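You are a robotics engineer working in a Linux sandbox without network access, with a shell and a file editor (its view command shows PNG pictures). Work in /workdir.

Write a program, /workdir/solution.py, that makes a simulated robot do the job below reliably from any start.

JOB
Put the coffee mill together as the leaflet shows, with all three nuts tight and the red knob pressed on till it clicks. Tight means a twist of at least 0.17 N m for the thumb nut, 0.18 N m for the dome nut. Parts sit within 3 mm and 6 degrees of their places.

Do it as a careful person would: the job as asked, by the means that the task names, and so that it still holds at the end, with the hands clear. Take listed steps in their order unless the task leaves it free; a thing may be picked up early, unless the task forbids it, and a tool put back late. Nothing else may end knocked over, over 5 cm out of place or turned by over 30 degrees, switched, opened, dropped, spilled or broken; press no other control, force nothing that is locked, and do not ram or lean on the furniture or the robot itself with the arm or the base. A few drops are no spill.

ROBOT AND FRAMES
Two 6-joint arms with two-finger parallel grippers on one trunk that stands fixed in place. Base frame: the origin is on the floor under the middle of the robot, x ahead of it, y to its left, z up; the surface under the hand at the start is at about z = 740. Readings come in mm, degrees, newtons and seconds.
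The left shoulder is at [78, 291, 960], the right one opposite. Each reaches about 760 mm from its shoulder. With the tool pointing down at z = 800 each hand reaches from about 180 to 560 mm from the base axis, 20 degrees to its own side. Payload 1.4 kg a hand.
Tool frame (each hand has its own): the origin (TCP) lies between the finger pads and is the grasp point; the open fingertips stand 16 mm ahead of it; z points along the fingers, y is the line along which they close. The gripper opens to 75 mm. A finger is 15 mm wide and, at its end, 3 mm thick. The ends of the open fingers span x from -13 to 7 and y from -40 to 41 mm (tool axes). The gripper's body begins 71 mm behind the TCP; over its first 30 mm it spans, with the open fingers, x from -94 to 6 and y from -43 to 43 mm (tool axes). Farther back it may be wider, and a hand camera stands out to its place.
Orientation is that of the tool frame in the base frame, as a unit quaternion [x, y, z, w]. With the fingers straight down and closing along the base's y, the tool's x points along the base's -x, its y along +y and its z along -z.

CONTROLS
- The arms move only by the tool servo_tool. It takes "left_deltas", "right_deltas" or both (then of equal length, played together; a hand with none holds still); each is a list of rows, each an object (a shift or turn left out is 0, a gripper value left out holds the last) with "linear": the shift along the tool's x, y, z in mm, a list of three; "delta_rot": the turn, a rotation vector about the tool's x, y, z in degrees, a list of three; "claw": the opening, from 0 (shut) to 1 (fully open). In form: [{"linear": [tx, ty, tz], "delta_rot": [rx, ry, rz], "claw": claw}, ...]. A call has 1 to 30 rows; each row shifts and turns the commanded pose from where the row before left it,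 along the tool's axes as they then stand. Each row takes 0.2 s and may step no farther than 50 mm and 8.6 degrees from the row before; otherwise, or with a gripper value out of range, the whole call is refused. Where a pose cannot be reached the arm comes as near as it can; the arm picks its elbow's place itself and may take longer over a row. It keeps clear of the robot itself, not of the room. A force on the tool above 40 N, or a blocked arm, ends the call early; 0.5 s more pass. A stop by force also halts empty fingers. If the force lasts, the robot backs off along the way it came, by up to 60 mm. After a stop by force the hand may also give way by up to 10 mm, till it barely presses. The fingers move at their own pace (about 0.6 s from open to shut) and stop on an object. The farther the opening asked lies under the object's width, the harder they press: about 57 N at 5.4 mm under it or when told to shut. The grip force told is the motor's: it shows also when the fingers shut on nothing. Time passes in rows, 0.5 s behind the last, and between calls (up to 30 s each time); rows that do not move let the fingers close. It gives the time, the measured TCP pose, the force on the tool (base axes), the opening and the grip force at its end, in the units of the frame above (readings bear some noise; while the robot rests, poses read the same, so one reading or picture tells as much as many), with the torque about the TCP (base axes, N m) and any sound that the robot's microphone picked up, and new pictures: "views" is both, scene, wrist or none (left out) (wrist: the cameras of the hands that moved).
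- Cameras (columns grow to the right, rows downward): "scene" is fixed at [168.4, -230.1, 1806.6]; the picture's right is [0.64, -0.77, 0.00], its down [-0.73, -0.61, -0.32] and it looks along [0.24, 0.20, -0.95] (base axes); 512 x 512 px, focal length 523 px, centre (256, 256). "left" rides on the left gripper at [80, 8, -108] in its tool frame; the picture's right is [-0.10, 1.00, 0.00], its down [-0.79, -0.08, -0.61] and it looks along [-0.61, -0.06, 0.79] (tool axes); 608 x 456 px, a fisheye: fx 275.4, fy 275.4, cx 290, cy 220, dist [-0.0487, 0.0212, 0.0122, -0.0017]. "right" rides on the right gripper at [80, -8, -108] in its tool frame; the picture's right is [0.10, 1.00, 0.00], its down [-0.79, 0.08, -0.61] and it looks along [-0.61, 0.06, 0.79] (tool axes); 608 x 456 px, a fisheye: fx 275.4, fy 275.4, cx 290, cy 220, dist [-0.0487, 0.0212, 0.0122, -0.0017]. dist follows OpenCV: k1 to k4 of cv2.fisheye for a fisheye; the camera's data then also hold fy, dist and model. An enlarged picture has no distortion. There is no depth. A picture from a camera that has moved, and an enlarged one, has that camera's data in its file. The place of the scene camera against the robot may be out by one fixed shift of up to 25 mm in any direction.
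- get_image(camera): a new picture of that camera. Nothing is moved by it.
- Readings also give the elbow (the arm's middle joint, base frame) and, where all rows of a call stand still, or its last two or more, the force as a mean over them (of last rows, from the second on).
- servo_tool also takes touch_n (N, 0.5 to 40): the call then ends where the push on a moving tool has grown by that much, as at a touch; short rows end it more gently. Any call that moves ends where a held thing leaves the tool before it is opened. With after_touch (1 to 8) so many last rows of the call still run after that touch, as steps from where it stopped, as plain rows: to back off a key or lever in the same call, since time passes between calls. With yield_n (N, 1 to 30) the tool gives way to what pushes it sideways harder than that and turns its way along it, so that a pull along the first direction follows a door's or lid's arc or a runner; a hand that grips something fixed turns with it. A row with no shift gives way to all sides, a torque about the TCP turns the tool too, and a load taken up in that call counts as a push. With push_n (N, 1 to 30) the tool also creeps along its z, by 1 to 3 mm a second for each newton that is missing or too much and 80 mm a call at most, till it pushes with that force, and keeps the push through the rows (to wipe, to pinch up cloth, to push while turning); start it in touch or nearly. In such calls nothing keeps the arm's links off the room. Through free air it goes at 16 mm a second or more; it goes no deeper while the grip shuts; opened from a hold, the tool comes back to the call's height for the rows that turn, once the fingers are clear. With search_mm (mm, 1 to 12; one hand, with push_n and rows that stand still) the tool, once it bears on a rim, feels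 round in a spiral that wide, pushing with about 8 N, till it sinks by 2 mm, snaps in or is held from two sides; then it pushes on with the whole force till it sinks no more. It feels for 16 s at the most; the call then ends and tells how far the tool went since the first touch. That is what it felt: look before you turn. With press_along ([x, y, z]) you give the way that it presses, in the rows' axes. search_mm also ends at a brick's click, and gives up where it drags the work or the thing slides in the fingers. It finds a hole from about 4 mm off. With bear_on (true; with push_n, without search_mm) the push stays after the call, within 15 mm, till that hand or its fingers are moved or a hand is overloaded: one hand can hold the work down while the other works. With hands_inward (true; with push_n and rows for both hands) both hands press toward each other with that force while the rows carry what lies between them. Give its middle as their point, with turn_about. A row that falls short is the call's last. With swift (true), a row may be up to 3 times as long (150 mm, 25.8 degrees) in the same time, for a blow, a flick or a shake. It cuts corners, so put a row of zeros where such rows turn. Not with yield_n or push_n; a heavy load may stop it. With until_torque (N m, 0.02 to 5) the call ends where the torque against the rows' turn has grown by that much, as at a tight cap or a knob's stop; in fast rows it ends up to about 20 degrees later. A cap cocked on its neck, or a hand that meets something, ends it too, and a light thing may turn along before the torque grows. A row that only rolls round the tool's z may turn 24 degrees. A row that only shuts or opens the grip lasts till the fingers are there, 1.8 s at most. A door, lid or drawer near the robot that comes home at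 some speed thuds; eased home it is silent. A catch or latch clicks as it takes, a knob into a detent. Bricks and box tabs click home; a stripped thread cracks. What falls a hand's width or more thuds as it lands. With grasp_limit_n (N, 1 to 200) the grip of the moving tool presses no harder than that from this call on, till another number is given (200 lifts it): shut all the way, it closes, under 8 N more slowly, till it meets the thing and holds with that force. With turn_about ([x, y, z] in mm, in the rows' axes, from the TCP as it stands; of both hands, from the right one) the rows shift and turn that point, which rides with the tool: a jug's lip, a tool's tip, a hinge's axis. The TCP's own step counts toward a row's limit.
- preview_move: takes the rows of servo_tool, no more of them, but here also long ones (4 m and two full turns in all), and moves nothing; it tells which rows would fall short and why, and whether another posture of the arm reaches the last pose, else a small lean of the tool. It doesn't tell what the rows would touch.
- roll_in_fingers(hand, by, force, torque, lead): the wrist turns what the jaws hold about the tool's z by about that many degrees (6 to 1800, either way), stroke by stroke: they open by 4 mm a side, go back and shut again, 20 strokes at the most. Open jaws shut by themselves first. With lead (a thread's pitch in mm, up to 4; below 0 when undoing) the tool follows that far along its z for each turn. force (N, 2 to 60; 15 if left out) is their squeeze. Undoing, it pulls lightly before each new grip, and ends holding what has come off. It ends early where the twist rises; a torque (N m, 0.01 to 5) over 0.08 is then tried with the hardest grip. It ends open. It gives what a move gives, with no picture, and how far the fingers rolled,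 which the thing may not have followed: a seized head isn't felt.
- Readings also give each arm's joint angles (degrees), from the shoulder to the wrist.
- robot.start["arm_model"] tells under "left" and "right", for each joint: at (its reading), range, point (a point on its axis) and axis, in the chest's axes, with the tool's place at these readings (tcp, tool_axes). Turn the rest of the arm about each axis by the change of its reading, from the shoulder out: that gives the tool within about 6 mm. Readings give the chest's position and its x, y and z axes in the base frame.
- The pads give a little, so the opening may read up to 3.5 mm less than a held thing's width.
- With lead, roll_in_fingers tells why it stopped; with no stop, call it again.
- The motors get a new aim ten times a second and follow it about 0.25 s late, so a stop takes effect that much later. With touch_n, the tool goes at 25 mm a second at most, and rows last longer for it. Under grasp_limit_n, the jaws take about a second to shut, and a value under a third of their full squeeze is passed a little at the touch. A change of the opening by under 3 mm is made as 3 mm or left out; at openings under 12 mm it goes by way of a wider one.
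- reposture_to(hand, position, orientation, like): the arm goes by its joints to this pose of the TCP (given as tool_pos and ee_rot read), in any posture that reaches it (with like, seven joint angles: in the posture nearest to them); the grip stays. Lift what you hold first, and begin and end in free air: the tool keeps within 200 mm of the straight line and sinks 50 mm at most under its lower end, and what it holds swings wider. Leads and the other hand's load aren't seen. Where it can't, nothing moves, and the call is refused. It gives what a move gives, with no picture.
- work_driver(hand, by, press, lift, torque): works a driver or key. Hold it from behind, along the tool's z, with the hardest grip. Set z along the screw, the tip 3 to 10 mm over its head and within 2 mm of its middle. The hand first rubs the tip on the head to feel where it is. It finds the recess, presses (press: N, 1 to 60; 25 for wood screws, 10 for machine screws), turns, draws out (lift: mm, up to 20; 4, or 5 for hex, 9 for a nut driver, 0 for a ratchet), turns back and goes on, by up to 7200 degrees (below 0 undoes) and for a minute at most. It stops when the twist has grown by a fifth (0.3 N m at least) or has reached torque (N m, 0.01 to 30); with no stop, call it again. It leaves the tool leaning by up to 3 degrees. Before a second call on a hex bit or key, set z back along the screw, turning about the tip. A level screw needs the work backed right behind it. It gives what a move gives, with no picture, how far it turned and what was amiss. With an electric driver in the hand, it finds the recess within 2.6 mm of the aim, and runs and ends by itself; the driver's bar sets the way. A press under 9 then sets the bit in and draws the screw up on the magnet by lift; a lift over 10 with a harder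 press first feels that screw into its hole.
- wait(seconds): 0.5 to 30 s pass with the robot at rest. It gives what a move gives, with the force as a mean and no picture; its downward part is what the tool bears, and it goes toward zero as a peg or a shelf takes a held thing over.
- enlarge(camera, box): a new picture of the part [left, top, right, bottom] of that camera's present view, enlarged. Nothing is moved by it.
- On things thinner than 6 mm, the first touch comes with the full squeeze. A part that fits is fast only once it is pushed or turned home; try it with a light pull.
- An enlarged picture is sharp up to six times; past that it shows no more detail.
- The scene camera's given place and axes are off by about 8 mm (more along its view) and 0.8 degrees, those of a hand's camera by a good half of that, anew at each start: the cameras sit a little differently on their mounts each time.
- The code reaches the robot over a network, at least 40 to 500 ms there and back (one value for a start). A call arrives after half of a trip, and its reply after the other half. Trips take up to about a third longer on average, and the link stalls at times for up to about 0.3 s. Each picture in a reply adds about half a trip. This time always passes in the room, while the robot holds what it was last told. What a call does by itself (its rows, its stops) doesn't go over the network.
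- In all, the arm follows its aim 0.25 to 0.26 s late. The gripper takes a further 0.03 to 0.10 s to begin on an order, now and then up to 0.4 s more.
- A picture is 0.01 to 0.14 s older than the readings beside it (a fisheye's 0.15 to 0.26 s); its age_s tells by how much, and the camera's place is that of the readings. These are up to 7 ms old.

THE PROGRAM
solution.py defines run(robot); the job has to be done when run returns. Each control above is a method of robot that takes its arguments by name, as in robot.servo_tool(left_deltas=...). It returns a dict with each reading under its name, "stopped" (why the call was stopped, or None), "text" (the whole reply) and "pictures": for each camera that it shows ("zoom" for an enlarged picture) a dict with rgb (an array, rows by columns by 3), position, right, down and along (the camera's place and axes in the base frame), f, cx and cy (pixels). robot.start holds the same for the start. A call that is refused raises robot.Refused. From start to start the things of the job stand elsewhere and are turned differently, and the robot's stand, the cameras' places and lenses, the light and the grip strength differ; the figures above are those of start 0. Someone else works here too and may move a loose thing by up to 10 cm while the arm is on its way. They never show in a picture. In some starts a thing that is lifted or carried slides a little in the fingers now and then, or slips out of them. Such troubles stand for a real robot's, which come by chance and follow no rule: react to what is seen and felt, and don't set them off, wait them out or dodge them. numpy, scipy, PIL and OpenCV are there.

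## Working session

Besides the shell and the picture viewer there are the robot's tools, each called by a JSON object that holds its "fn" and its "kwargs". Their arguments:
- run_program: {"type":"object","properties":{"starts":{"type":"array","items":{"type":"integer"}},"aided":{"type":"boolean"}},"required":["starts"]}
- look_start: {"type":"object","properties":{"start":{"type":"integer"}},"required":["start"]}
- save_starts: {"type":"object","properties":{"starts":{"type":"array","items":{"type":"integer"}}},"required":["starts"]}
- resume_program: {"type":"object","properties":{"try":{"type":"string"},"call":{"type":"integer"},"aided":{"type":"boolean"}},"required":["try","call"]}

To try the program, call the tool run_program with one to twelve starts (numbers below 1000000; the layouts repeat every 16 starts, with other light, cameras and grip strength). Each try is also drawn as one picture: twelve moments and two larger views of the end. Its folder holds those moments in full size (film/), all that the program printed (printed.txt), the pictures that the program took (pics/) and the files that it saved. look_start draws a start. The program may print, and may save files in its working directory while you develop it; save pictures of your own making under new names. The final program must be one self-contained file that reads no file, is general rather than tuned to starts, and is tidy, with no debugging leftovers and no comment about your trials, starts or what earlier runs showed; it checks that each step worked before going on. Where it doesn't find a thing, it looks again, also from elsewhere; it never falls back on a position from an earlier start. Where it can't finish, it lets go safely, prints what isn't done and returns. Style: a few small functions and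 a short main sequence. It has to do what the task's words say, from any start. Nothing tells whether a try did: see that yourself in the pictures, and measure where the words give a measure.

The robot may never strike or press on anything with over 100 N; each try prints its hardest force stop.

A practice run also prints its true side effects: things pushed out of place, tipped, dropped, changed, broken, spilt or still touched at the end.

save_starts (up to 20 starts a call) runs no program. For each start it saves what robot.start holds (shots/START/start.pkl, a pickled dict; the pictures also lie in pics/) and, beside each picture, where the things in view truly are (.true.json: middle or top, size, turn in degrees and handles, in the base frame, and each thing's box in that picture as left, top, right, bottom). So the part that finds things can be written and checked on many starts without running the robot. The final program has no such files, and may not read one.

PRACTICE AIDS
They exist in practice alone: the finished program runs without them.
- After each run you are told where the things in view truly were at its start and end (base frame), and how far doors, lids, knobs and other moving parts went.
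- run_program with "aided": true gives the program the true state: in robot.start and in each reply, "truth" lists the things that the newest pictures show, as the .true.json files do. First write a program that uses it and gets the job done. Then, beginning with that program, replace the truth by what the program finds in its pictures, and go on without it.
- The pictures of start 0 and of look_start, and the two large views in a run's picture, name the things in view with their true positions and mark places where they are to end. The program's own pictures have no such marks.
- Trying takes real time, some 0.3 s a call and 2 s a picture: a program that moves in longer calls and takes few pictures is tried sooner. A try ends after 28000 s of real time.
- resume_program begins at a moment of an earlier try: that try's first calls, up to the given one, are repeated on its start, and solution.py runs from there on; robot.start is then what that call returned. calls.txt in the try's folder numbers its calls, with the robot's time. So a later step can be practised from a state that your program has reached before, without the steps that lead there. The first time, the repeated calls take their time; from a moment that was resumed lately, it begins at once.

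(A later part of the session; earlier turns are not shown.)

```bash
cd /workdir; wc -l src/*.py dev/*.py; cat solution.py; cat src/a_geometry.py src/b_vision.py
```

```text
   157 src/a_geometry.py
   257 src/b_vision.py
    99 src/c_parts.py
   196 src/d_arm.py
    60 src/e_calibration.py
   132 src/f_world.py
    65 src/g_survey.py
   210 src/h_finding.py
   271 src/i_handling.py
   154 src/j_fitting.py
   127 src/k_screwing.py
   172 src/l_case.py
    25 src/m_crank.py
    16 src/z_main.py
    37 dev/armerr.py
     4 dev/build.py
    26 dev/calfit.py
    34 dev/casefit.py
    80 dev/dev.py
    50 dev/dimfit.py
     6 dev/ed.py
     5 dev/j.py
    19 dev/kin.py
    24 dev/lay.py
    17 dev/leaf.py
    97 dev/lib0.py
    14 dev/m.py
  1970 dev/mill.py
    85 dev/mock.py
    77 dev/parts0.py
    51 dev/parts1.py
    11 dev/rect.py
    21 dev/rep.py
    12 dev/sh.py
    24 dev/sheet.py
    27 dev/side.py
     8 dev/t.py
     8 dev/t2.py
   123 dev/vis0.py
  4771 total
import sys; sys.path.insert(0,'/workdir/dev')
from dev import *
_see=Screwing.see_nut
def see_nut(s):
    _see(s)
    if s.nut.kind=='dome nut': log('crank yaw',see_crank(s.bench,s.arm.look(s.nut.middle(),130)))
Screwing.see_nut=see_nut
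def go(robot):
    arms=[Arm(robot,s) for s in SIDES]
    b=Bench(arms,calibrate(arms)); survey(b); mark('survey',b)
    say('missing',missing(b))
    for k,(kind,step) in enumerate(STEPS):
        if START in(6,11,1) and kind in('drawer','thumb nut'): continue
        for again in range(2):
            part=min((p for p in b.loose() if p.kind==kind),key=lambda p:p.pose[0,3])
            try: step(b,part); break
            except Lost as e:
                if again or any(b.carried(a) for a in arms) or e.part.carrier or e.part is b.case: raise
                print('!!',e); e.part.carrier is None and b.things.remove(e.part); [a.jaws(OPEN) for a in arms]; survey(b,e.part.middle())
            except Failed as e:
                if kind!='dome nut': raise
                print('!!',traceback.format_exc())
                for a in arms:
                    a.jaws(45); [t.put(t.pose,b.case) for t in b.carried(a)]; b.park(a)
                break
        mark(f'{k}',b); print('clock',arms[0].reply.get('clock'),arms[1].reply.get('clock'))
    for a in arms: b.park(a)
def run(robot):
    robot,b=begin(robot)
    attempt(go,robot)
"""Puts the coffee mill together in the order of its leaflet.

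Parts are found by fitting their outlines to the hand cameras' pictures. Sightings of the case
calibrate the arms, and every step is looked at before the next one begins. Units: mm, degrees, N.
"""
from functools import cache
from itertools import product

import cv2
import numpy as np
from scipy.spatial import ConvexHull
from scipy.spatial.transform import Rotation

MAT = 740.0
inv, norm = np.linalg.inv, np.linalg.norm


class Failed(Exception):
    """A step did not work."""


# ---------------------------------------------------------------- geometry

def unit(v):
    return v / (norm(v, axis=-1, keepdims=True) + 1e-12)


def frame(place=(0, 0, 0), turn=(0, 0, 0)):
    """A pose from a position and a rotation vector."""
    pose = np.eye(4)
    pose[:3, :3] = cv2.Rodrigues(np.radians(np.array(turn, float)))[0]
    pose[:3, 3] = place
    return pose


def shift(x=0, y=0, z=0):
    return frame((x, y, z))


def turn(x=0, y=0, z=0):
    return frame(turn=(x, y, z))


def twist(six):
    return frame(six[:3], six[3:])


def untwist(pose):
    return np.r_[pose[:3, 3], Rotation.from_matrix(pose[:3, :3]).as_rotvec(degrees=True)]


def apply(pose, points):
    return np.asarray(points, float) @ pose[:3, :3].T + pose[:3, 3]


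def between(a, b, share):
    step = untwist(inv(a) @ b)
    return a @ twist(step * share)


def wrap(angle, period=360):
    return (angle + period / 2) % period - period / 2


def heading(vector):
    return np.degrees(np.arctan2(vector[1], vector[0]))


def lean(pose):
    """The angle between a pose's z and the vertical."""
    return np.degrees(np.arccos(np.clip(pose[2, 2], -1, 1)))


def above(pose, height):
    return shift(z=height) @ pose


def about(place, rotation):
    """A turn about a place."""
    return frame(place, rotation) @ frame(-np.asarray(place))


def on_mat(x, y, yaw=0):
    return frame((x, y, MAT), (0, 0, yaw))


def pointing(place, yaw, tilt):
    """A tool pose, fingers down but leaning by tilt toward the heading yaw."""
    return frame(place, (0, 0, yaw)) @ turn(y=180 - tilt)


def slopes(function, at, step=1e-3):
    """The Jacobian of a function by differences."""
    value = function(at)
    return np.stack([(function(at + step * d) - value) / step for d in np.eye(len(at))], -1)


# ---------------------------------------------------------------- kinematics

SIDES = {"left": 1, "right": -1}
RANGES = np.array([[-148, 148], [-88, 118], [20, 175], [-88, 88], [-88, 88], [-118, 118]], float)
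AXES = (2, 1, 1, 1, 0, 2)
LINKS = ([0, 0, 0], [20, 0, 0], [0, 0, 264], [245, 0, 60], [0, 0, -74], [0, 0, 0])
ZEROS = (0, 0, -90, -90, 0, 0)
FLANGE = frame((-44, 0, -166.3), (0, 180, 0))
MASSES = ((1, [0, 0, 132], 1.2), (2, [120, 0, 50], 1.0), (3, [20, 0, -40], 0.45), (4, [0, 0, -10], 0.4),
          (5, [0, 0, -70], 0.7))


def shoulder(side):
    return np.array([60.0, 300.0 * SIDES[side], 960.0])


def chain(side, joints):
    """The frames of the six joints and of the tool."""
    frames = [frame(shoulder(side))]
    for link, axis, zero, angle in zip(LINKS, AXES, ZEROS, joints):
        frames.append(frames[-1] @ frame(link, np.eye(3)[axis] * (angle + zero)))
    return np.array(frames[1:] + [frames[-1] @ FLANGE])


def forward(side, joints):
    return chain(side, joints)[-1]


def inverse(side, pose):
    """The joint angles for a tool pose; not-a-number where it is too far."""
    wrist = pose @ inv(FLANGE)
    swing = heading(wrist[:3, 3] - shoulder(side))
    wrist = turn(z=-swing) @ frame(-shoulder(side)) @ wrist
    pitch, bend, roll = Rotation.from_matrix(wrist[:3, :3]).as_euler("YXZ", degrees=True)
    x, _, z = wrist[:3, 3] - apply(turn(y=pitch), LINKS[4]) - LINKS[1]
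    upper, fore = norm(LINKS[2]), norm(LINKS[3])
    cosine = (x * x + z * z - upper ** 2 - fore ** 2) / (2 * upper * fore)
    if abs(cosine) > 1:
        return np.full(6, np.nan)
    knee = np.arccos(cosine)
    lift = heading([z, x]) - heading([upper + fore * cosine, fore * np.sin(knee)])
    elbow = np.degrees(knee) + heading(LINKS[3][::2])
    return np.array([swing, lift, elbow, pitch + 180 - lift - elbow, bend, roll])


def leeway(joints):
    """How far the joints are from their limits."""
    return np.nan_to_num(np.minimum(joints - RANGES[:, 0], RANGES[:, 1] - joints).min(), nan=-99)


def torques(frames, place, force, moment=(0, 0, 0)):
    """The joint torques (N m) of a force at a place and a moment."""
    axes = frames[np.arange(6), :3, AXES]
    return ((np.cross(place - frames[:6, :3, 3], force) / 1000 + moment) * axes).sum(1)


def own_weight(side, joints):
    frames = chain(side, joints)
    return sum(torques(frames, apply(frames[link], at), [0, 0, -9.81 * mass]) * (np.arange(6) <= link)
               for link, at, mass in MASSES)
# ---------------------------------------------------------------- shapes and pictures

class Shape:
    """A body as convex solids, with the edges that show on it and points on its skin."""

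    def __init__(self, step=1.5):
        self.step, self.solids, self.cones, self.rims = step, [], [], []
        self.points, self.ways, self.skin = np.zeros((3, 0, 3))

    def solid(self, corners):
        corners = np.array(corners, float)
        hull = ConvexHull(corners)
        self.solids.append(np.unique(hull.equations.round(5), axis=0))
        shares = np.array([(i, j, 12 - i - j) for i in range(13) for j in range(13 - i)]) / 12
        skin = np.vstack([corners, (shares @ corners[hull.simplices]).reshape(-1, 3)])
        self.skin = np.r_[self.skin, skin[np.unique(np.round(skin / 7), axis=0, return_index=True)[1]]]
        return self

    def edge(self, points, ways):
        self.points, self.ways = np.r_[self.points, points], np.r_[self.ways, ways]
        return self

    def marks(self, length):
        count = int(length / self.step) + 1
        return (np.arange(count)[:, None] + 0.5) / count

    def line(self, *corners):
        for a, b in zip(np.array(corners[:-1], float), np.array(corners[1:], float)):
            shares = self.marks(norm(b - a))
            self.edge(a + shares * (b - a), 0 * shares + unit(b - a))
        return self

    def ring(self, radius, z, x=0, arc=(0, 360)):
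        first, span = np.radians([arc[0], arc[1] - arc[0]])
        a = first + span * self.marks(max(radius, 2 * self.step) * span)
        return self.edge(np.c_[x + radius * np.cos(a), radius * np.sin(a), z + 0 * a],
                         np.c_[-np.sin(a), np.cos(a), 0 * a])

    def square(self, xs, ys, z):
        return self.line(*[(xs[i], ys[j], z) for i, j in ((0, 0), (1, 0), (1, 1), (0, 1), (0, 0))])

    def block(self, xs, ys, zs):
        return self.solid([(x, y, z) for x in xs for y in ys for z in zs])

    def box(self, xs, ys, zs):
        for x, y in ((x, y) for x in xs for y in ys):
            self.line((x, y, zs[0]), (x, y, zs[1]))
        return self.block(xs, ys, zs).square(xs, ys, zs[0]).square(xs, ys, zs[1])

    def turned(self, *profile, x=0, outline=True):
        """A round solid from (radius, z) pairs."""
        for (r0, z0), (r1, z1) in zip(profile, profile[1:] if outline else ()):
            self.cones.append((np.array([x, 0., z0]), np.array([x, 0., z1]), r0, r1))
        return self.solid([(x + r * np.cos(a), r * np.sin(a), z)
                           for r, z in profile for a in np.radians(range(0, 360, 15))])

    def rounded(self, *profile):
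        """A smooth round solid, of which only the silhouette shows."""
        normals = np.r_[[(0, -1)], unit(np.diff(profile, axis=0)) @ [[0, -1], [1, 0]], [(0, 1)]]
        self.rims += [(Shape(self.step).ring(*corner), *pair) for corner, *pair in zip(profile, normals, normals[1:])]
        return self.turned(*profile)

    def add(self, other, pose=np.eye(4)):
        self.solids += other.placed(pose)
        self.cones += [(apply(pose, a), apply(pose, b), *radii) for a, b, *radii in other.cones]
        self.skin = np.r_[self.skin, apply(pose, other.skin)]
        return self.edge(apply(pose, other.points), other.ways @ pose[:3, :3].T)

    def placed(self, pose):
        back = inv(pose)
        return [planes @ back for planes in self.solids]

    def middle(self):
        return (self.skin.min(0) + self.skin.max(0)) / 2

    def radius(self):
        return norm(self.skin - self.middle(), axis=1).max()

    def outline(self, eye):
        """The edges and the silhouette lines of the round solids, as seen from eye."""
        points, ways = [self.points], [self.ways]
        for a, b, r0, r1 in self.cones:
            axis, shares = unit(b - a), self.marks(norm(b - a))
            height = (eye - a) @ axis
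            out = eye - a - height * axis
            cosine = (r0 + (r1 - r0) * height / norm(b - a)) / norm(out)
            for sine in np.sqrt(1 - cosine ** 2) * np.array([1, -1]) if abs(cosine) < 1 else ():
                side = cosine * unit(out) + sine * np.cross(axis, unit(out))
                low, high = a + r0 * side, b + r1 * side
                points.append(low + shares * (high - low))
                ways.append(0 * shares + unit(high - low))
        for rim, below, above in self.rims:
            sights = eye - rim.points
            sights = np.c_[(sights[:, :2] * unit(rim.points[:, :2])).sum(1), sights[:, 2]]
            grazed = (sights @ below) * (sights @ above) < 0
            points.append(rim.points[grazed])
            ways.append(rim.ways[grazed])
        return np.vstack(points), np.vstack(ways)


def hidden(points, eye, solids):
    """Which points lie behind one of the solids."""
    behind = np.zeros(len(points), bool)
    for planes in solids:
        rate = (eye - points) @ planes[:, :3].T
        share = (-0.06 - points @ planes[:, :3].T - planes[:, 3]) / np.where(abs(rate) < 1e-9, 1e-9, rate)
        behind |= np.where(rate < 0, share, 0).max(1).clip(0) < np.where(rate >= 0, share, 1).min(1)
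    return behind


def gap(points, solids):
    """Roughly the least distance from the points to the solids; below 0 inside."""
    return min([(points @ planes[:, :3].T + planes[:, 3]).max(1).min(initial=999) for planes in solids] + [999])


def tint(vivid):
    """The logarithms of green over red and of green over blue."""
    return (vivid[..., 1:2] - vivid[..., ::2]) / 2.8


class View:
    """A picture with its camera's pose and the solids that stand in its way."""

    def __init__(self, picture, camera, screens=()):
        self.rgb, self.camera, self.screens = picture["rgb"], camera, list(screens)
        self.f, self.dist = picture["f"], picture.get("dist")
        self.centre = np.array([picture["cx"], picture["cy"]]) - 0.5
        image = cv2.GaussianBlur(np.log(self.rgb.astype(np.float32) + 20), (0, 0), 1.0)
        self.vivid, self.grains = cv2.transform(image, 2.8 * np.eye(3) - 2 / 3), {}
        self.noise = np.median(norm(self.vivid[2::4] - self.vivid[:-2:4], axis=2)) / 2

    def bend(self, angle):
        return 1 + angle ** 2 * np.polyval(self.dist[::-1], angle ** 2)

    def project(self, points):
        local = apply(inv(self.camera), points)
        if self.dist is None:
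            return local[..., :2] / local[..., 2:].clip(1e-3) * self.f + self.centre
        angle = np.arctan2(norm(local[..., :2], axis=-1, keepdims=True), local[..., 2:])
        return unit(local[..., :2]) * angle * self.bend(angle) * self.f + self.centre

    def ray(self, pixels):
        flat = (np.asarray(pixels, float) - self.centre) / self.f
        size = norm(flat, axis=-1, keepdims=True)
        angle = np.arctan(size)
        for _ in range(0 if self.dist is None else 8):
            angle = size / self.bend(angle)
        return np.concatenate([unit(flat) * np.sin(angle), np.cos(angle)], -1) @ self.camera[:3, :3].T

    def inside(self, pixels, border=4):
        return ((pixels > border) & (pixels < np.array(self.rgb.shape[1::-1]) - border - 1)).all(-1)

    def tints(self, points):
        """The tints at those of the points that are in the picture."""
        pixels = self.project(points)
        return tint(self.vivid[tuple(pixels[self.inside(pixels)].round().astype(int).T[::-1])])

    def edges(self, shape, pose, others=()):
        """The visible edge points of a shape, their pixels and their normals in the picture."""
        eye = self.camera[:3, 3]
        points, ways = shape.outline(apply(inv(pose), eye))
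        places = apply(pose, points)
        pixels = self.project(places)
        runs = self.project(apply(pose, points + 0.1 * ways)) - pixels
        keep = np.flatnonzero(self.inside(pixels) & (norm(runs, axis=1) * norm(places - eye, axis=1) > 0.02 * self.f))
        keep = keep[~hidden(places[keep], eye, [*shape.placed(pose), *others, *self.screens])]
        return points[keep], pixels[keep], unit(runs[keep]) @ [[0, 1], [-1, 0]]

    def match(self, pixels, normals, width):
        """How far along each normal the picture's nearest edge lies, and how clear it is."""
        reach = int(2 * width) + 3
        steps, profile = np.arange(-reach, reach + 1), 0
        for aside in (-2, 0, 2):
            spots = (pixels + aside * normals @ [[0, 1], [-1, 0]])[:, None] + steps[:, None] * normals[:, None]
            profile = profile + cv2.remap(self.vivid, spots.astype(np.float32), None, cv2.INTER_CUBIC,
                                          borderMode=cv2.BORDER_REPLICATE) / 3
        slope = norm(profile[:, 2:] - profile[:, :-2], axis=2) / 2
        a, b, c, steps = slope[:, :-2], slope[:, 1:-1], slope[:, 2:], steps[2:-2]
        peaks = (b >= a) & (b > c)
        best = (peaks * (b - self.noise).clip(1e-4, 0.12) ** 0.8 * np.exp(-0.5 * (steps / width) ** 2)).argmax(1)
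        a, b, c, peak = (table[np.arange(len(best)), best] for table in (a, b, c, peaks))
        clear = peak * ((b - 1.4 * self.noise) / 0.03).clip(0, 1)
        return steps[best] + peak * 0.5 * (a - c) / np.minimum(a - 2 * b + c, -1e-6), clear

    def grain(self, scale):
        """The directions of the picture's edges at a coarser scale, as doubled angles."""
        if scale not in self.grains:
            small = cv2.resize(self.vivid, None, fx=1 / scale, fy=1 / scale, interpolation=cv2.INTER_AREA)
            gx, gy = cv2.Sobel(small, -1, 1, 0) / 8, cv2.Sobel(small, -1, 0, 1) / 8
            xx, yy, xy = (gx * gx).sum(2), (gy * gy).sum(2), (gx * gy).sum(2)
            self.grains[scale] = cv2.GaussianBlur(np.dstack([xx - yy, 2 * xy]) / (xx + yy + 3e-3)[..., None], (0, 0), 0.8)
        return self.grains[scale]

    def detail(self, place):
        """Pixels per mm at a place."""
        return self.f / norm(place - self.camera[:3, 3])

    def sweep(self, shape, pose, reach, slack=1.0, others=()):
        """Slides the outline over the picture by up to reach mm; gives the best score and pose."""
        middle = apply(pose, shape.middle())
        sight = middle - self.camera[:3, 3]
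        _, pixels, normals = self.edges(shape, pose, others)
        scale = max(1, round(slack * self.detail(middle)))
        cells = int(reach * self.detail(middle) / scale) + 1
        size = 2 * cells + 1
        grain, votes = np.pad(self.grain(scale), ((cells, cells + 1),) * 2 + ((0, 0),)), np.zeros((size, size))
        for (x, y), (nx, ny) in zip(((pixels + 0.5) / scale).astype(int), normals.astype(np.float32)):
            votes += grain[y:y + size, x:x + size] @ np.array([nx * nx - ny * ny, 2 * nx * ny])
        slide = (np.array(np.unravel_index(votes.argmax(), votes.shape))[::-1] - cells) * scale
        moved = frame(self.ray(self.project(middle) + slide) * norm(sight) - sight) @ pose
        return votes.max() / max(len(pixels), 30), moved


def within(shifts, turns, axes=np.eye(4)):
    """The information matrix of a pose that is known to so many mm and degrees along these axes."""
    both = np.kron(np.eye(2), axes[:3, :3])
    return both @ np.diag(np.r_[np.ones(3) * shifts, np.ones(3) * turns] ** -2.0) @ both.T


def fit(views, shape, pose, holds, slack=1.0, others=(), prior=None):
    """Draws a shape's edges onto those of the pictures.

    holds: how well the prior is known, about the shape's middle and in its axes.
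    slack: by how many mm the edges may be off at first.
    Gives the pose, the share of edges that were found and the information matrix.
    """
    middle, prior = frame(shape.middle()), pose if prior is None else prior
    widest = np.clip(1.3 * slack * views[0].detail(apply(pose, shape.middle())), 2, 20)
    for width in [*np.geomspace(widest, 1.5, int(np.log(widest) * 2.5) + 1), 1.5]:
        rows, misses, weights = [], [], []
        for view in views:
            points, pixels, normals = view.edges(shape, pose, others)
            if len(points):
                miss, weight = view.match(pixels, normals, width)
                points = points - middle[:3, 3]
                rows.append(slopes(lambda x: (view.project(apply(pose @ middle @ twist(x), points)) * normals).sum(1),
                                   np.zeros(6), 0.01))
                misses.append(miss)
                weights.append(weight)
        if not rows:
            return pose, 0.0, holds
        rows, miss, weight = np.vstack(rows), np.concatenate(misses), np.concatenate(weights)
        away, step = untwist(inv(prior @ middle) @ pose @ middle), np.zeros(6)
        for _ in range(6):
            trust = weight / (1 + ((miss - rows @ step) / (0.5 * width)) ** 2) ** 2 / (4 + width ** 2)
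            information = rows.T @ (rows * trust[:, None]) + holds
            step = np.linalg.solve(information, rows.T @ (trust * miss) - holds @ away)
        pose = pose @ middle @ twist(step) @ inv(middle)
    found = weight * np.exp(-0.5 * ((miss - rows @ step) / 1.5) ** 2)
    return pose, found.sum() / max(len(found), 15), information


def seek(view, shape, guesses, reach, holds, others=(), tries=1, slack=1.0):
    """Sweeps each guess over the picture and fits the most promising ones."""
    swept = sorted((view.sweep(shape, guess, reach, slack, others) for guess in guesses), key=lambda s: -s[0])
    return max((fit([view], shape, pose, holds, 1.5 * slack, others) for _, pose in swept[:tries]),
               key=lambda result: result[1])
```

```bash
cd /workdir; cat src/c_parts.py src/d_arm.py
```

```text
# ---------------------------------------------------------------- the parts (origin: middle of the foot)

TOP = 100.0
FRONT = Shape(3).line((-44.2, -62, 12), (-44.2, -62, 54), (44.2, -62, 54), (44.2, -62, 12))
FRONT.add(Shape(3).square((-25, 25), (64.4, 80.7), 0), frame((0, -62.1, 0), (90, 0, 0)))


def case_shape():
    """The drawer's opening faces -y."""
    case = Shape(4).block((-70, 70), (-70, 70), (0, 11)).square((-70, 70), (-70, 70), 11)
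    case.box((-62, 62), (-62, 62), (12, 88.5)).box((-66.8, 66.8), (-66.8, 66.8), (88.5, TOP)).add(FRONT)
    half = Shape(2).ring(39.8, TOP, arc=(0, 180)).ring(21.7, TOP, arc=(18, 162))
    half.line((22, -5.45, TOP), (26.8, -5.45, TOP), (26.8, 5.45, TOP), (22, 5.45, TOP))
    half.add(Shape(2).turned((2.45, TOP), (2.45, 111)), shift(48, 48))
    return case.add(half).add(half, turn(z=180))


def drawer_shape():
    """The origin lies on the back of the front panel; the box runs along +y."""
    drawer = Shape(3).box((-47.5, 47.5), (-7.6, 0), (0, 45)).block((-43.1, 43.1), (0, 103), (0, 5))
    drawer.block((-43.1, -38.2), (0, 103), (0, 38)).block((38.2, 43.1), (0, 103), (0, 38)).block((-40, 40), (100.5, 105.6), (0, 38))
    for z in (0, 38.2):
        drawer.line((-43.1, 0, z), (-43.1, 99, z)).line((43.1, 0, z), (43.1, 99, z)).line((-38, 105.6, z), (38, 105.6, z))
    drawer.line((-38.2, 0, 38.2), (-38.2, 100.5, 38.2), (38.2, 100.5, 38.2), (38.2, 0, 38.2))
    pull = Shape().turned((5, 0), (5, 9)).turned((8.9, 10.1), (8.9, 18.1)).ring(8.9, 10.1).ring(7.9, 19.1)
    return drawer.add(pull, frame((0, -7.6, 24.5), (90, 0, 0)))


def spindle_shape():
    spindle = Shape().turned((4, 0), (4, 10), outline=False).turned((15.25, 11.1), (15.25, 15), (7.35, 33.4))
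    spindle.ring(15.25, 11.1).ring(7.35, 33.4).turned((5, 33.4), (5, 93)).ring(5, 93)
    return spindle.box((-3.3, 3.3), (-3.3, 3.3), (93, 103.6)).turned((3, 103.6), (3, 112)).ring(2, 112.8)


SQUARE = Shape(0.5).box((-3.3, 3.3), (-3.3, 3.3), (93, 103.6))


def ring_shape():
    ring = Shape(1).turned((20.8, 0.5), (20.8, 21.5)).ring(20.8, 0.4).ring(20.8, 22).ring(17.5, 22)
    return ring.box((20, 25.65), (-4.1, 4.1), (0, 8.9)).box((-25.65, -20), (-4.1, 4.1), (0, 8.9))


def hopper_shape():
    hopper = Shape(2).turned((25.15, 0), (25.15, 16.3)).turned((25.15, 16.3), (33, 34.3), (33, 41))
    hopper.ring(25.15, 2.5).ring(33, 46).ring(30.35, 46).ring(11.05, 41.5).ring(7.35, 41.5)
    ear = Shape(2).block((23, 60), (-8.9, 8.9), (0, 2.5)).turned((11.85, 0), (11.85, 2.5), x=67.9, outline=False)
    for z in (0, 2.5):
        ear.ring(11.85, z, 67.9, (-125, 125)).line((24, 8.9, z), (58, 8.9, z)).line((24, -8.9, z), (58, -8.9, z))
    return hopper.add(ear.ring(3.4, 2.5, 67.9)).add(ear, turn(z=180))


def crank_shape():
    crank = Shape().turned((10.8, 0), (10.8, 11.6)).ring(10.8, 0.6).ring(10.8, 11.6)
    crank.square((-3.63, 3.63), (-3.63, 3.63), 11.6).turned((9.8, 0), (9.8, 8.2), x=82).ring(9.8, 0.6, 82).ring(9.8, 8.2, 82)
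    crank.turned((3, 8.2), (3, 24.5), x=82).ring(2, 25.6, 82).block((8, 74), (-5.85, 5.85), (0, 7.2))
    for y, z in ((y, z) for y in (-5.85, 5.85) for z in (0.6, 7.2)):
        crank.line((10, y, z), (72, y, z))
    return crank


@cache
def hand_shape(width):
    """The gripper in its tool frame; only the fingers have edges."""
    finger = Shape().solid([(x, width / 2 + y, z) for z, back, thick in ((16, -6, 2.5), (-7, -26, 7), (-30, -46, 15.5))
                            for x in (6.5, back) for y in (0, thick)])
    finger.solid([(x, width / 2 + y, z) for z, back, thick in ((-30, -46, 15.5), (-43, -62, 20), (-57, -95, 24), (-70, -95, 24))
                  for x in (6.5, back) for y in (0, thick)])
    for line in (((6.5, 2.8, 14.5), (6.5, 7.28, -10.44), (6.5, 15.41, -30)), ((-8.88, 0, 14), (-37.42, 1.22, -20)),
                 ((6.5, 0.6, 16), (6.5, 1.8, 16))):
        finger.line(*(np.array(line) + (0, width / 2, 0)))
    hand = Shape().add(finger).add(finger, np.diag([1., -1, 1, 1])).block((-95, 6.5), (-45, 45), (-100, -70))
    return hand.block((-120, 0), (-45, 45), (-200, -100))


@cache
def gripper(width):
    """The hand with its camera."""
    return Shape().add(hand_shape(width)).block((65, 103), (-28, 28), (-137, -100)).block((0, 65), (-15, 15), (-127, -112))


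KIT = ("drawer", "spindle", "ring burr", "hopper", "thumb nut", "thumb nut", "bush", "lid", "collar", "crank", "dome nut", "knob")
SLAB_EDGE = Shape(5).block((150, 163), (-220, 220), (845, 857)).line((163, -220, 857), (163, 220, 857))
POST = Shape().turned((85, 860), (85, 1020), outline=False)
TRUNK = Shape().block((-100, 163), (-500, 500), (815, 860)).add(POST, shift(60, 300)).add(POST, shift(60, -300))
SHAPES = {
    "case": case_shape(), "drawer": drawer_shape(), "spindle": spindle_shape(), "ring burr": ring_shape(),
    "hopper": hopper_shape(), "crank": crank_shape(), "block": Shape(2).box((-30, 30), (-30, 30), (0, 20)).ring(4.5, 20),
    "thumb nut": Shape(1).turned((6.95, 0), (6.95, 4.4)).turned((12.15, 4.4), (12.15, 13))
    .ring(6.95, 0).ring(12.15, 4.5).ring(11.5, 14).ring(2.8, 14),
    "bush": Shape(1).turned((7.1, 0), (7.1, 8.5)).turned((10.45, 8.5), (10.45, 26.9))
    .ring(7.1, 0.2).ring(10.45, 8.5).ring(10.45, 27).ring(5.3, 27),
    "lid": Shape().turned((33.9, 0.2), (33.9, 2), (14.9, 5), outline=False).turned((14.9, 5), (14.9, 13.5))
    .ring(33.9, 0.2).ring(33.9, 2).ring(14.9, 5).ring(14.45, 14).ring(11.05, 14),
    "collar": Shape(1).turned((16.95, 0.7), (16.95, 8), outline=False).ring(16.95, 0.7).ring(16.07, 9).ring(5.43, 9),
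    "dome nut": Shape(1).turned((12.85, 0.7), (12.85, 9.2)).ring(12.85, 0.7).ring(12.3, 10)
    .rounded((12.3, 10), (11.2, 13), (9.5, 15.5), (5.5, 17), (0.5, 17.7)),
    "knob": Shape(1).turned((10.05, 0), (10.05, 18)).ring(10.05, 0).ring(10.05, 18).ring(4.5, 0)
    .rounded((10.1, 18), (14.05, 23.3), (14.05, 31.45), (10.6, 34.5), (3, 36)),
}
# ---------------------------------------------------------------- one arm

# An arm's errors: joint offsets, give per N m, play, the place of its base and that of its camera.
USUAL_ERRORS = np.r_[np.zeros(6), 0, 0.055, 0.03, 0.28, 0.6, 0, 0.17, 0.06, 0.03, 0.03, 0.11, 0.07,
                     0, 0, -2, 0, -1.15, 0, np.zeros(6)]
ERROR_SPREAD = np.r_[0.8, 1, 1, 3.5, 2.5, 3, 0.001, 0.03, 0.06, 0.2, 0.3, 0.001, np.full(6, 0.035),
                     4, 4, 2, 0.35, 0.35, 0.1, 3, 3, 4, 0.35, 0.35, 0.35]
FRICTION = np.array([0.3, 1.15, 0.9, 0.85, 0.7, 0.6])
SUBSETS = [np.flatnonzero([n >> joint & 1 for joint in range(6)]) for n in range(1, 64)]
STIFFNESS = np.array([1.4, 1.4, 1.4, 0.165, 0.165, 0.165])
OPEN = 75.0


def camera_pose(picture):
    axes = np.array([picture["right"], picture["down"], picture["along"]]).T
    return frame(picture["position"], Rotation.from_matrix(axes).as_rotvec(degrees=True))


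class Arm:
    """Moves a soft arm by its joints, against their friction, and tells where it truly is."""

    def __init__(self, robot, side):
        self.robot, self.side, self.errors = robot, side, USUAL_ERRORS.copy()
        self.reply = robot.start
        self.joints = self.order = inverse(side, self.reading(robot.start))
        self.flank, self.drag = np.zeros(6), np.array([-FRICTION, FRICTION])
        self.width, self.load, self.busy = OPEN, (np.zeros(3), 0), False
        self.lens = robot.start["pictures"][side]
        self.mount = inv(self.reading(robot.start)) @ camera_pose(self.lens)
        self.fingers = inv(self.mount)
        self.find_fingers()

    def find_fingers(self):
        """Measures where the fingers sit before the camera."""
        view, hand = View(self.lens, self.mount), hand_shape(OPEN)
        guesses = [frame(self.mount[:3, 2] * depth) for depth in range(-12, 13, 2)]
        pose, found, _ = seek(view, hand, guesses, 10, within(5, 0.3), tries=4, slack=0.7)
        if found > 0.5:
            self.fingers = inv(self.mount) @ pose

    def reading(self, reply):
        rotation = Rotation.from_quat(reply[self.side + "_ee_rot"])
        return frame(reply[self.side + "_tool_pos"], rotation.as_rotvec(degrees=True))

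    def camera(self, joints=None, flank=None, errors=None):
        joints, flank = self.joints if joints is None else joints, self.flank if flank is None else flank
        offset, give, play, base, mount = (self.errors if errors is None else errors).reshape(5, 6)
        true = joints + offset + give * own_weight(self.side, joints) - play * flank
        root = frame(shoulder(self.side))
        return root @ twist(base) @ inv(root) @ forward(self.side, true) @ self.mount @ twist(mount)

    def hand(self, joints=None, flank=None):
        return self.camera(joints, flank) @ self.fingers

    @property
    def pose(self):
        return self.hand()

    def body(self):
        return Thing("hand", self.pose, gripper(round(self.width)))

    def solve(self, goal):
        """The joint readings at which the hand truly is at the goal."""
        aim = goal @ inv(self.hand()) @ forward(self.side, self.joints)
        for _ in range(3):
            joints = inverse(self.side, aim)
            if np.isnan(joints).any():
                break
            aim = aim @ inv(self.hand(joints, np.zeros(6))) @ goal
        return inverse(self.side, aim)

    def track(self, joints):
        play = USUAL_ERRORS[12:18]
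        self.flank, self.joints = (self.flank + (joints - self.joints) / play).clip(-1, 1), joints

    def note(self, reply):
        self.track(inverse(self.side, self.reading(reply)))
        self.width, self.reply = reply[self.side + "_grip_width"], reply
        log("joints", self)

    def call(self, rows, **options):
        self.note(self.robot.servo_tool(**{self.side + "_deltas": rows}, **options))

    def sag(self, joints):
        """How far the joints give under the load: a weight at a point of the hand."""
        frames, (point, weight) = chain(self.side, joints), self.load
        return torques(frames, apply(frames[-1], point), [0, 0, -weight]) / STIFFNESS

    def send(self, orders, width=None, **options):
        """Plays commanded joint angles as rows, after setting the jaws to a width."""
        rows = [] if width is None else [{"claw": float(np.clip(width / OPEN, 0, 1))}]
        for order in (order - self.sag(order) for order in orders):
            first, whole = self.order, untwist(inv(forward(self.side, self.order)) @ forward(self.side, order))
            count = int(max(norm(whole[:3]) / 45, norm(whole[3:]) / (24 if options.get("swift") else 8))) + 1
            for k in range(1, count + 1):
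                last, self.order = self.order, first + (order - first) * k / count
                step = untwist(inv(forward(self.side, last)) @ forward(self.side, self.order))
                rows.append({"linear": step[:3].tolist(), "delta_rot": step[3:].tolist()})
        for k in range(0, len(rows), 30):
            self.call(rows[k:k + 30], **options)
            if self.reply["stopped"] or any("out of reach" in key for key in self.reply):
                self.order = self.joints
                raise Failed(f"the {self.side} arm was held up: {self.reply['stopped'] or 'out of reach'}")

    def follow(self, path, **options):
        """Leads the joints along a path, ahead of it by their friction."""
        orders, last, lead = [], self.joints, self.order + self.sag(self.joints) - self.joints
        if min(leeway(joints) for joints in path) < 0:
            raise Failed(f"the {self.side} arm can't reach there")
        for joints in path:
            lead = (lead + 8 * (joints - last)).clip(*self.drag * 0.9)
            orders.append(joints + lead)
            last = joints
        self.send(orders + [orders[-1], orders[-1], last + self.drag.mean(0)], **options)

    def straight(self, goal, start=None, step=12):
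        """The joint path of a straight line."""
        start = self.hand() if start is None else start
        way = untwist(inv(start) @ goal)
        count = int(max(norm(way[:3]) / step, norm(way[3:]) / 6)) + 1
        return [self.solve(between(start, goal, k / count)) for k in range(1, count + 1)]

    def way(self, pose, point, weights):
        """The weighted shift of a point of the hand and its turn, from here to a pose, in the room's axes."""
        now = self.pose
        return np.r_[apply(pose, point) - apply(now, point), untwist(pose @ inv(now))[3:]] * weights

    def nudge(self, goal, point, weights):
        """One pulse toward the goal, by the few joints that help most."""
        rates = slopes(lambda joints: self.way(self.hand(joints), point, weights), self.joints)
        wanted = self.way(goal, point, weights)
        options = []
        for subset in SUBSETS:
            step = np.zeros(6)
            step[subset] = np.linalg.lstsq(rates[:, subset], wanted, rcond=None)[0]
            scatter = (0.09 * FRICTION ** 0.5 * (step != 0) + 0.15 * abs(step)) * norm(rates, axis=0)
            options.append((norm(wanted - rates @ step) ** 2 + norm(scatter) ** 2, tuple(step)))
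        step, before = np.array(min(options)[1]), self.joints
        way_of, up = np.sign(step), (step > 0).astype(int)
        step += (way_of - self.flank) * abs(way_of) * self.errors[12:18]
        rest = self.drag.mean(0)
        pulse = before + step + np.where(way_of, 1.1 * self.drag[up, range(6)], rest)
        self.send([pulse, pulse, before + step + rest])
        short = (before + step - self.joints) * abs(way_of)
        stuck = way_of * (abs(self.joints - before) < 0.05)
        self.drag[up, range(6)] += (0.4 * short + 0.03 * stuck).clip(-0.2, 0.2)
        self.drag = self.drag.clip([-2.2 * FRICTION, 0.2 * FRICTION], [-0.2 * FRICTION, 2.2 * FRICTION])

    def settle(self, goal, tolerance, point=(0, 0, 0), weights=(1, 1, 1, 0.5, 0.5, 0.5)):
        """Nudges the hand till this point of it is where the goal has it."""
        if abs(self.solve(goal) - self.joints)[:5].max() > 1.5:
            self.move(goal)
        for _ in range(8):
            if norm(self.way(goal, point, weights)) < tolerance:
                break
            self.nudge(goal, point, weights)

    def move(self, goal, tolerance=None):
        self.follow(self.straight(goal))
        if tolerance:
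            self.settle(goal, tolerance)

    def relax(self):
        """Stops pushing."""
        self.send([self.joints + self.drag.mean(0)])

    def jaws(self, width):
        self.send([], width)

    def resync(self):
        """Makes the robot's commanded pose the present one, as rows add up small errors."""
        pose = forward(self.side, self.joints)
        self.note(self.robot.reposture_to(hand=self.side, position=pose[:3, 3].tolist(),
                                          orientation=Rotation.from_matrix(pose[:3, :3]).as_quat().tolist(),
                                          like=self.reply[self.side + "_joint angles"]))
        self.order = inverse(self.side, pose)

    def look(self, place=None, radius=0):
        """A picture from the hand's camera: all of it, or enlarged to so many mm round a place."""
        camera = self.camera()
        if place is None:
            picture = self.robot.get_image(camera=self.side)["pictures"][self.side]
        else:
            middle = View(self.lens, camera).project(np.array(place, float)).clip(50, (558, 406))
            half = np.clip(self.lens["f"] * np.arctan2(radius, norm(place - camera[:3, 3])), 50, 170)
            box = np.r_[middle - half, middle + half].clip(0, (608, 456, 608, 456))
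            picture = self.robot.enlarge(camera=self.side, box=[int(edge) for edge in box])["pictures"]["zoom"]
        view = View(picture, camera, hand_shape(round(self.width)).placed(self.pose))
        view.arm, view.joints, view.flank = self, self.joints, self.flank
        return view


def swing(start, goal, step=4.0):
    """The joint path that turns all joints evenly."""
    count = int(abs(goal - start).max() / step) + 1
    return [start + (goal - start) * k / count for k in range(1, count + 1)]
```

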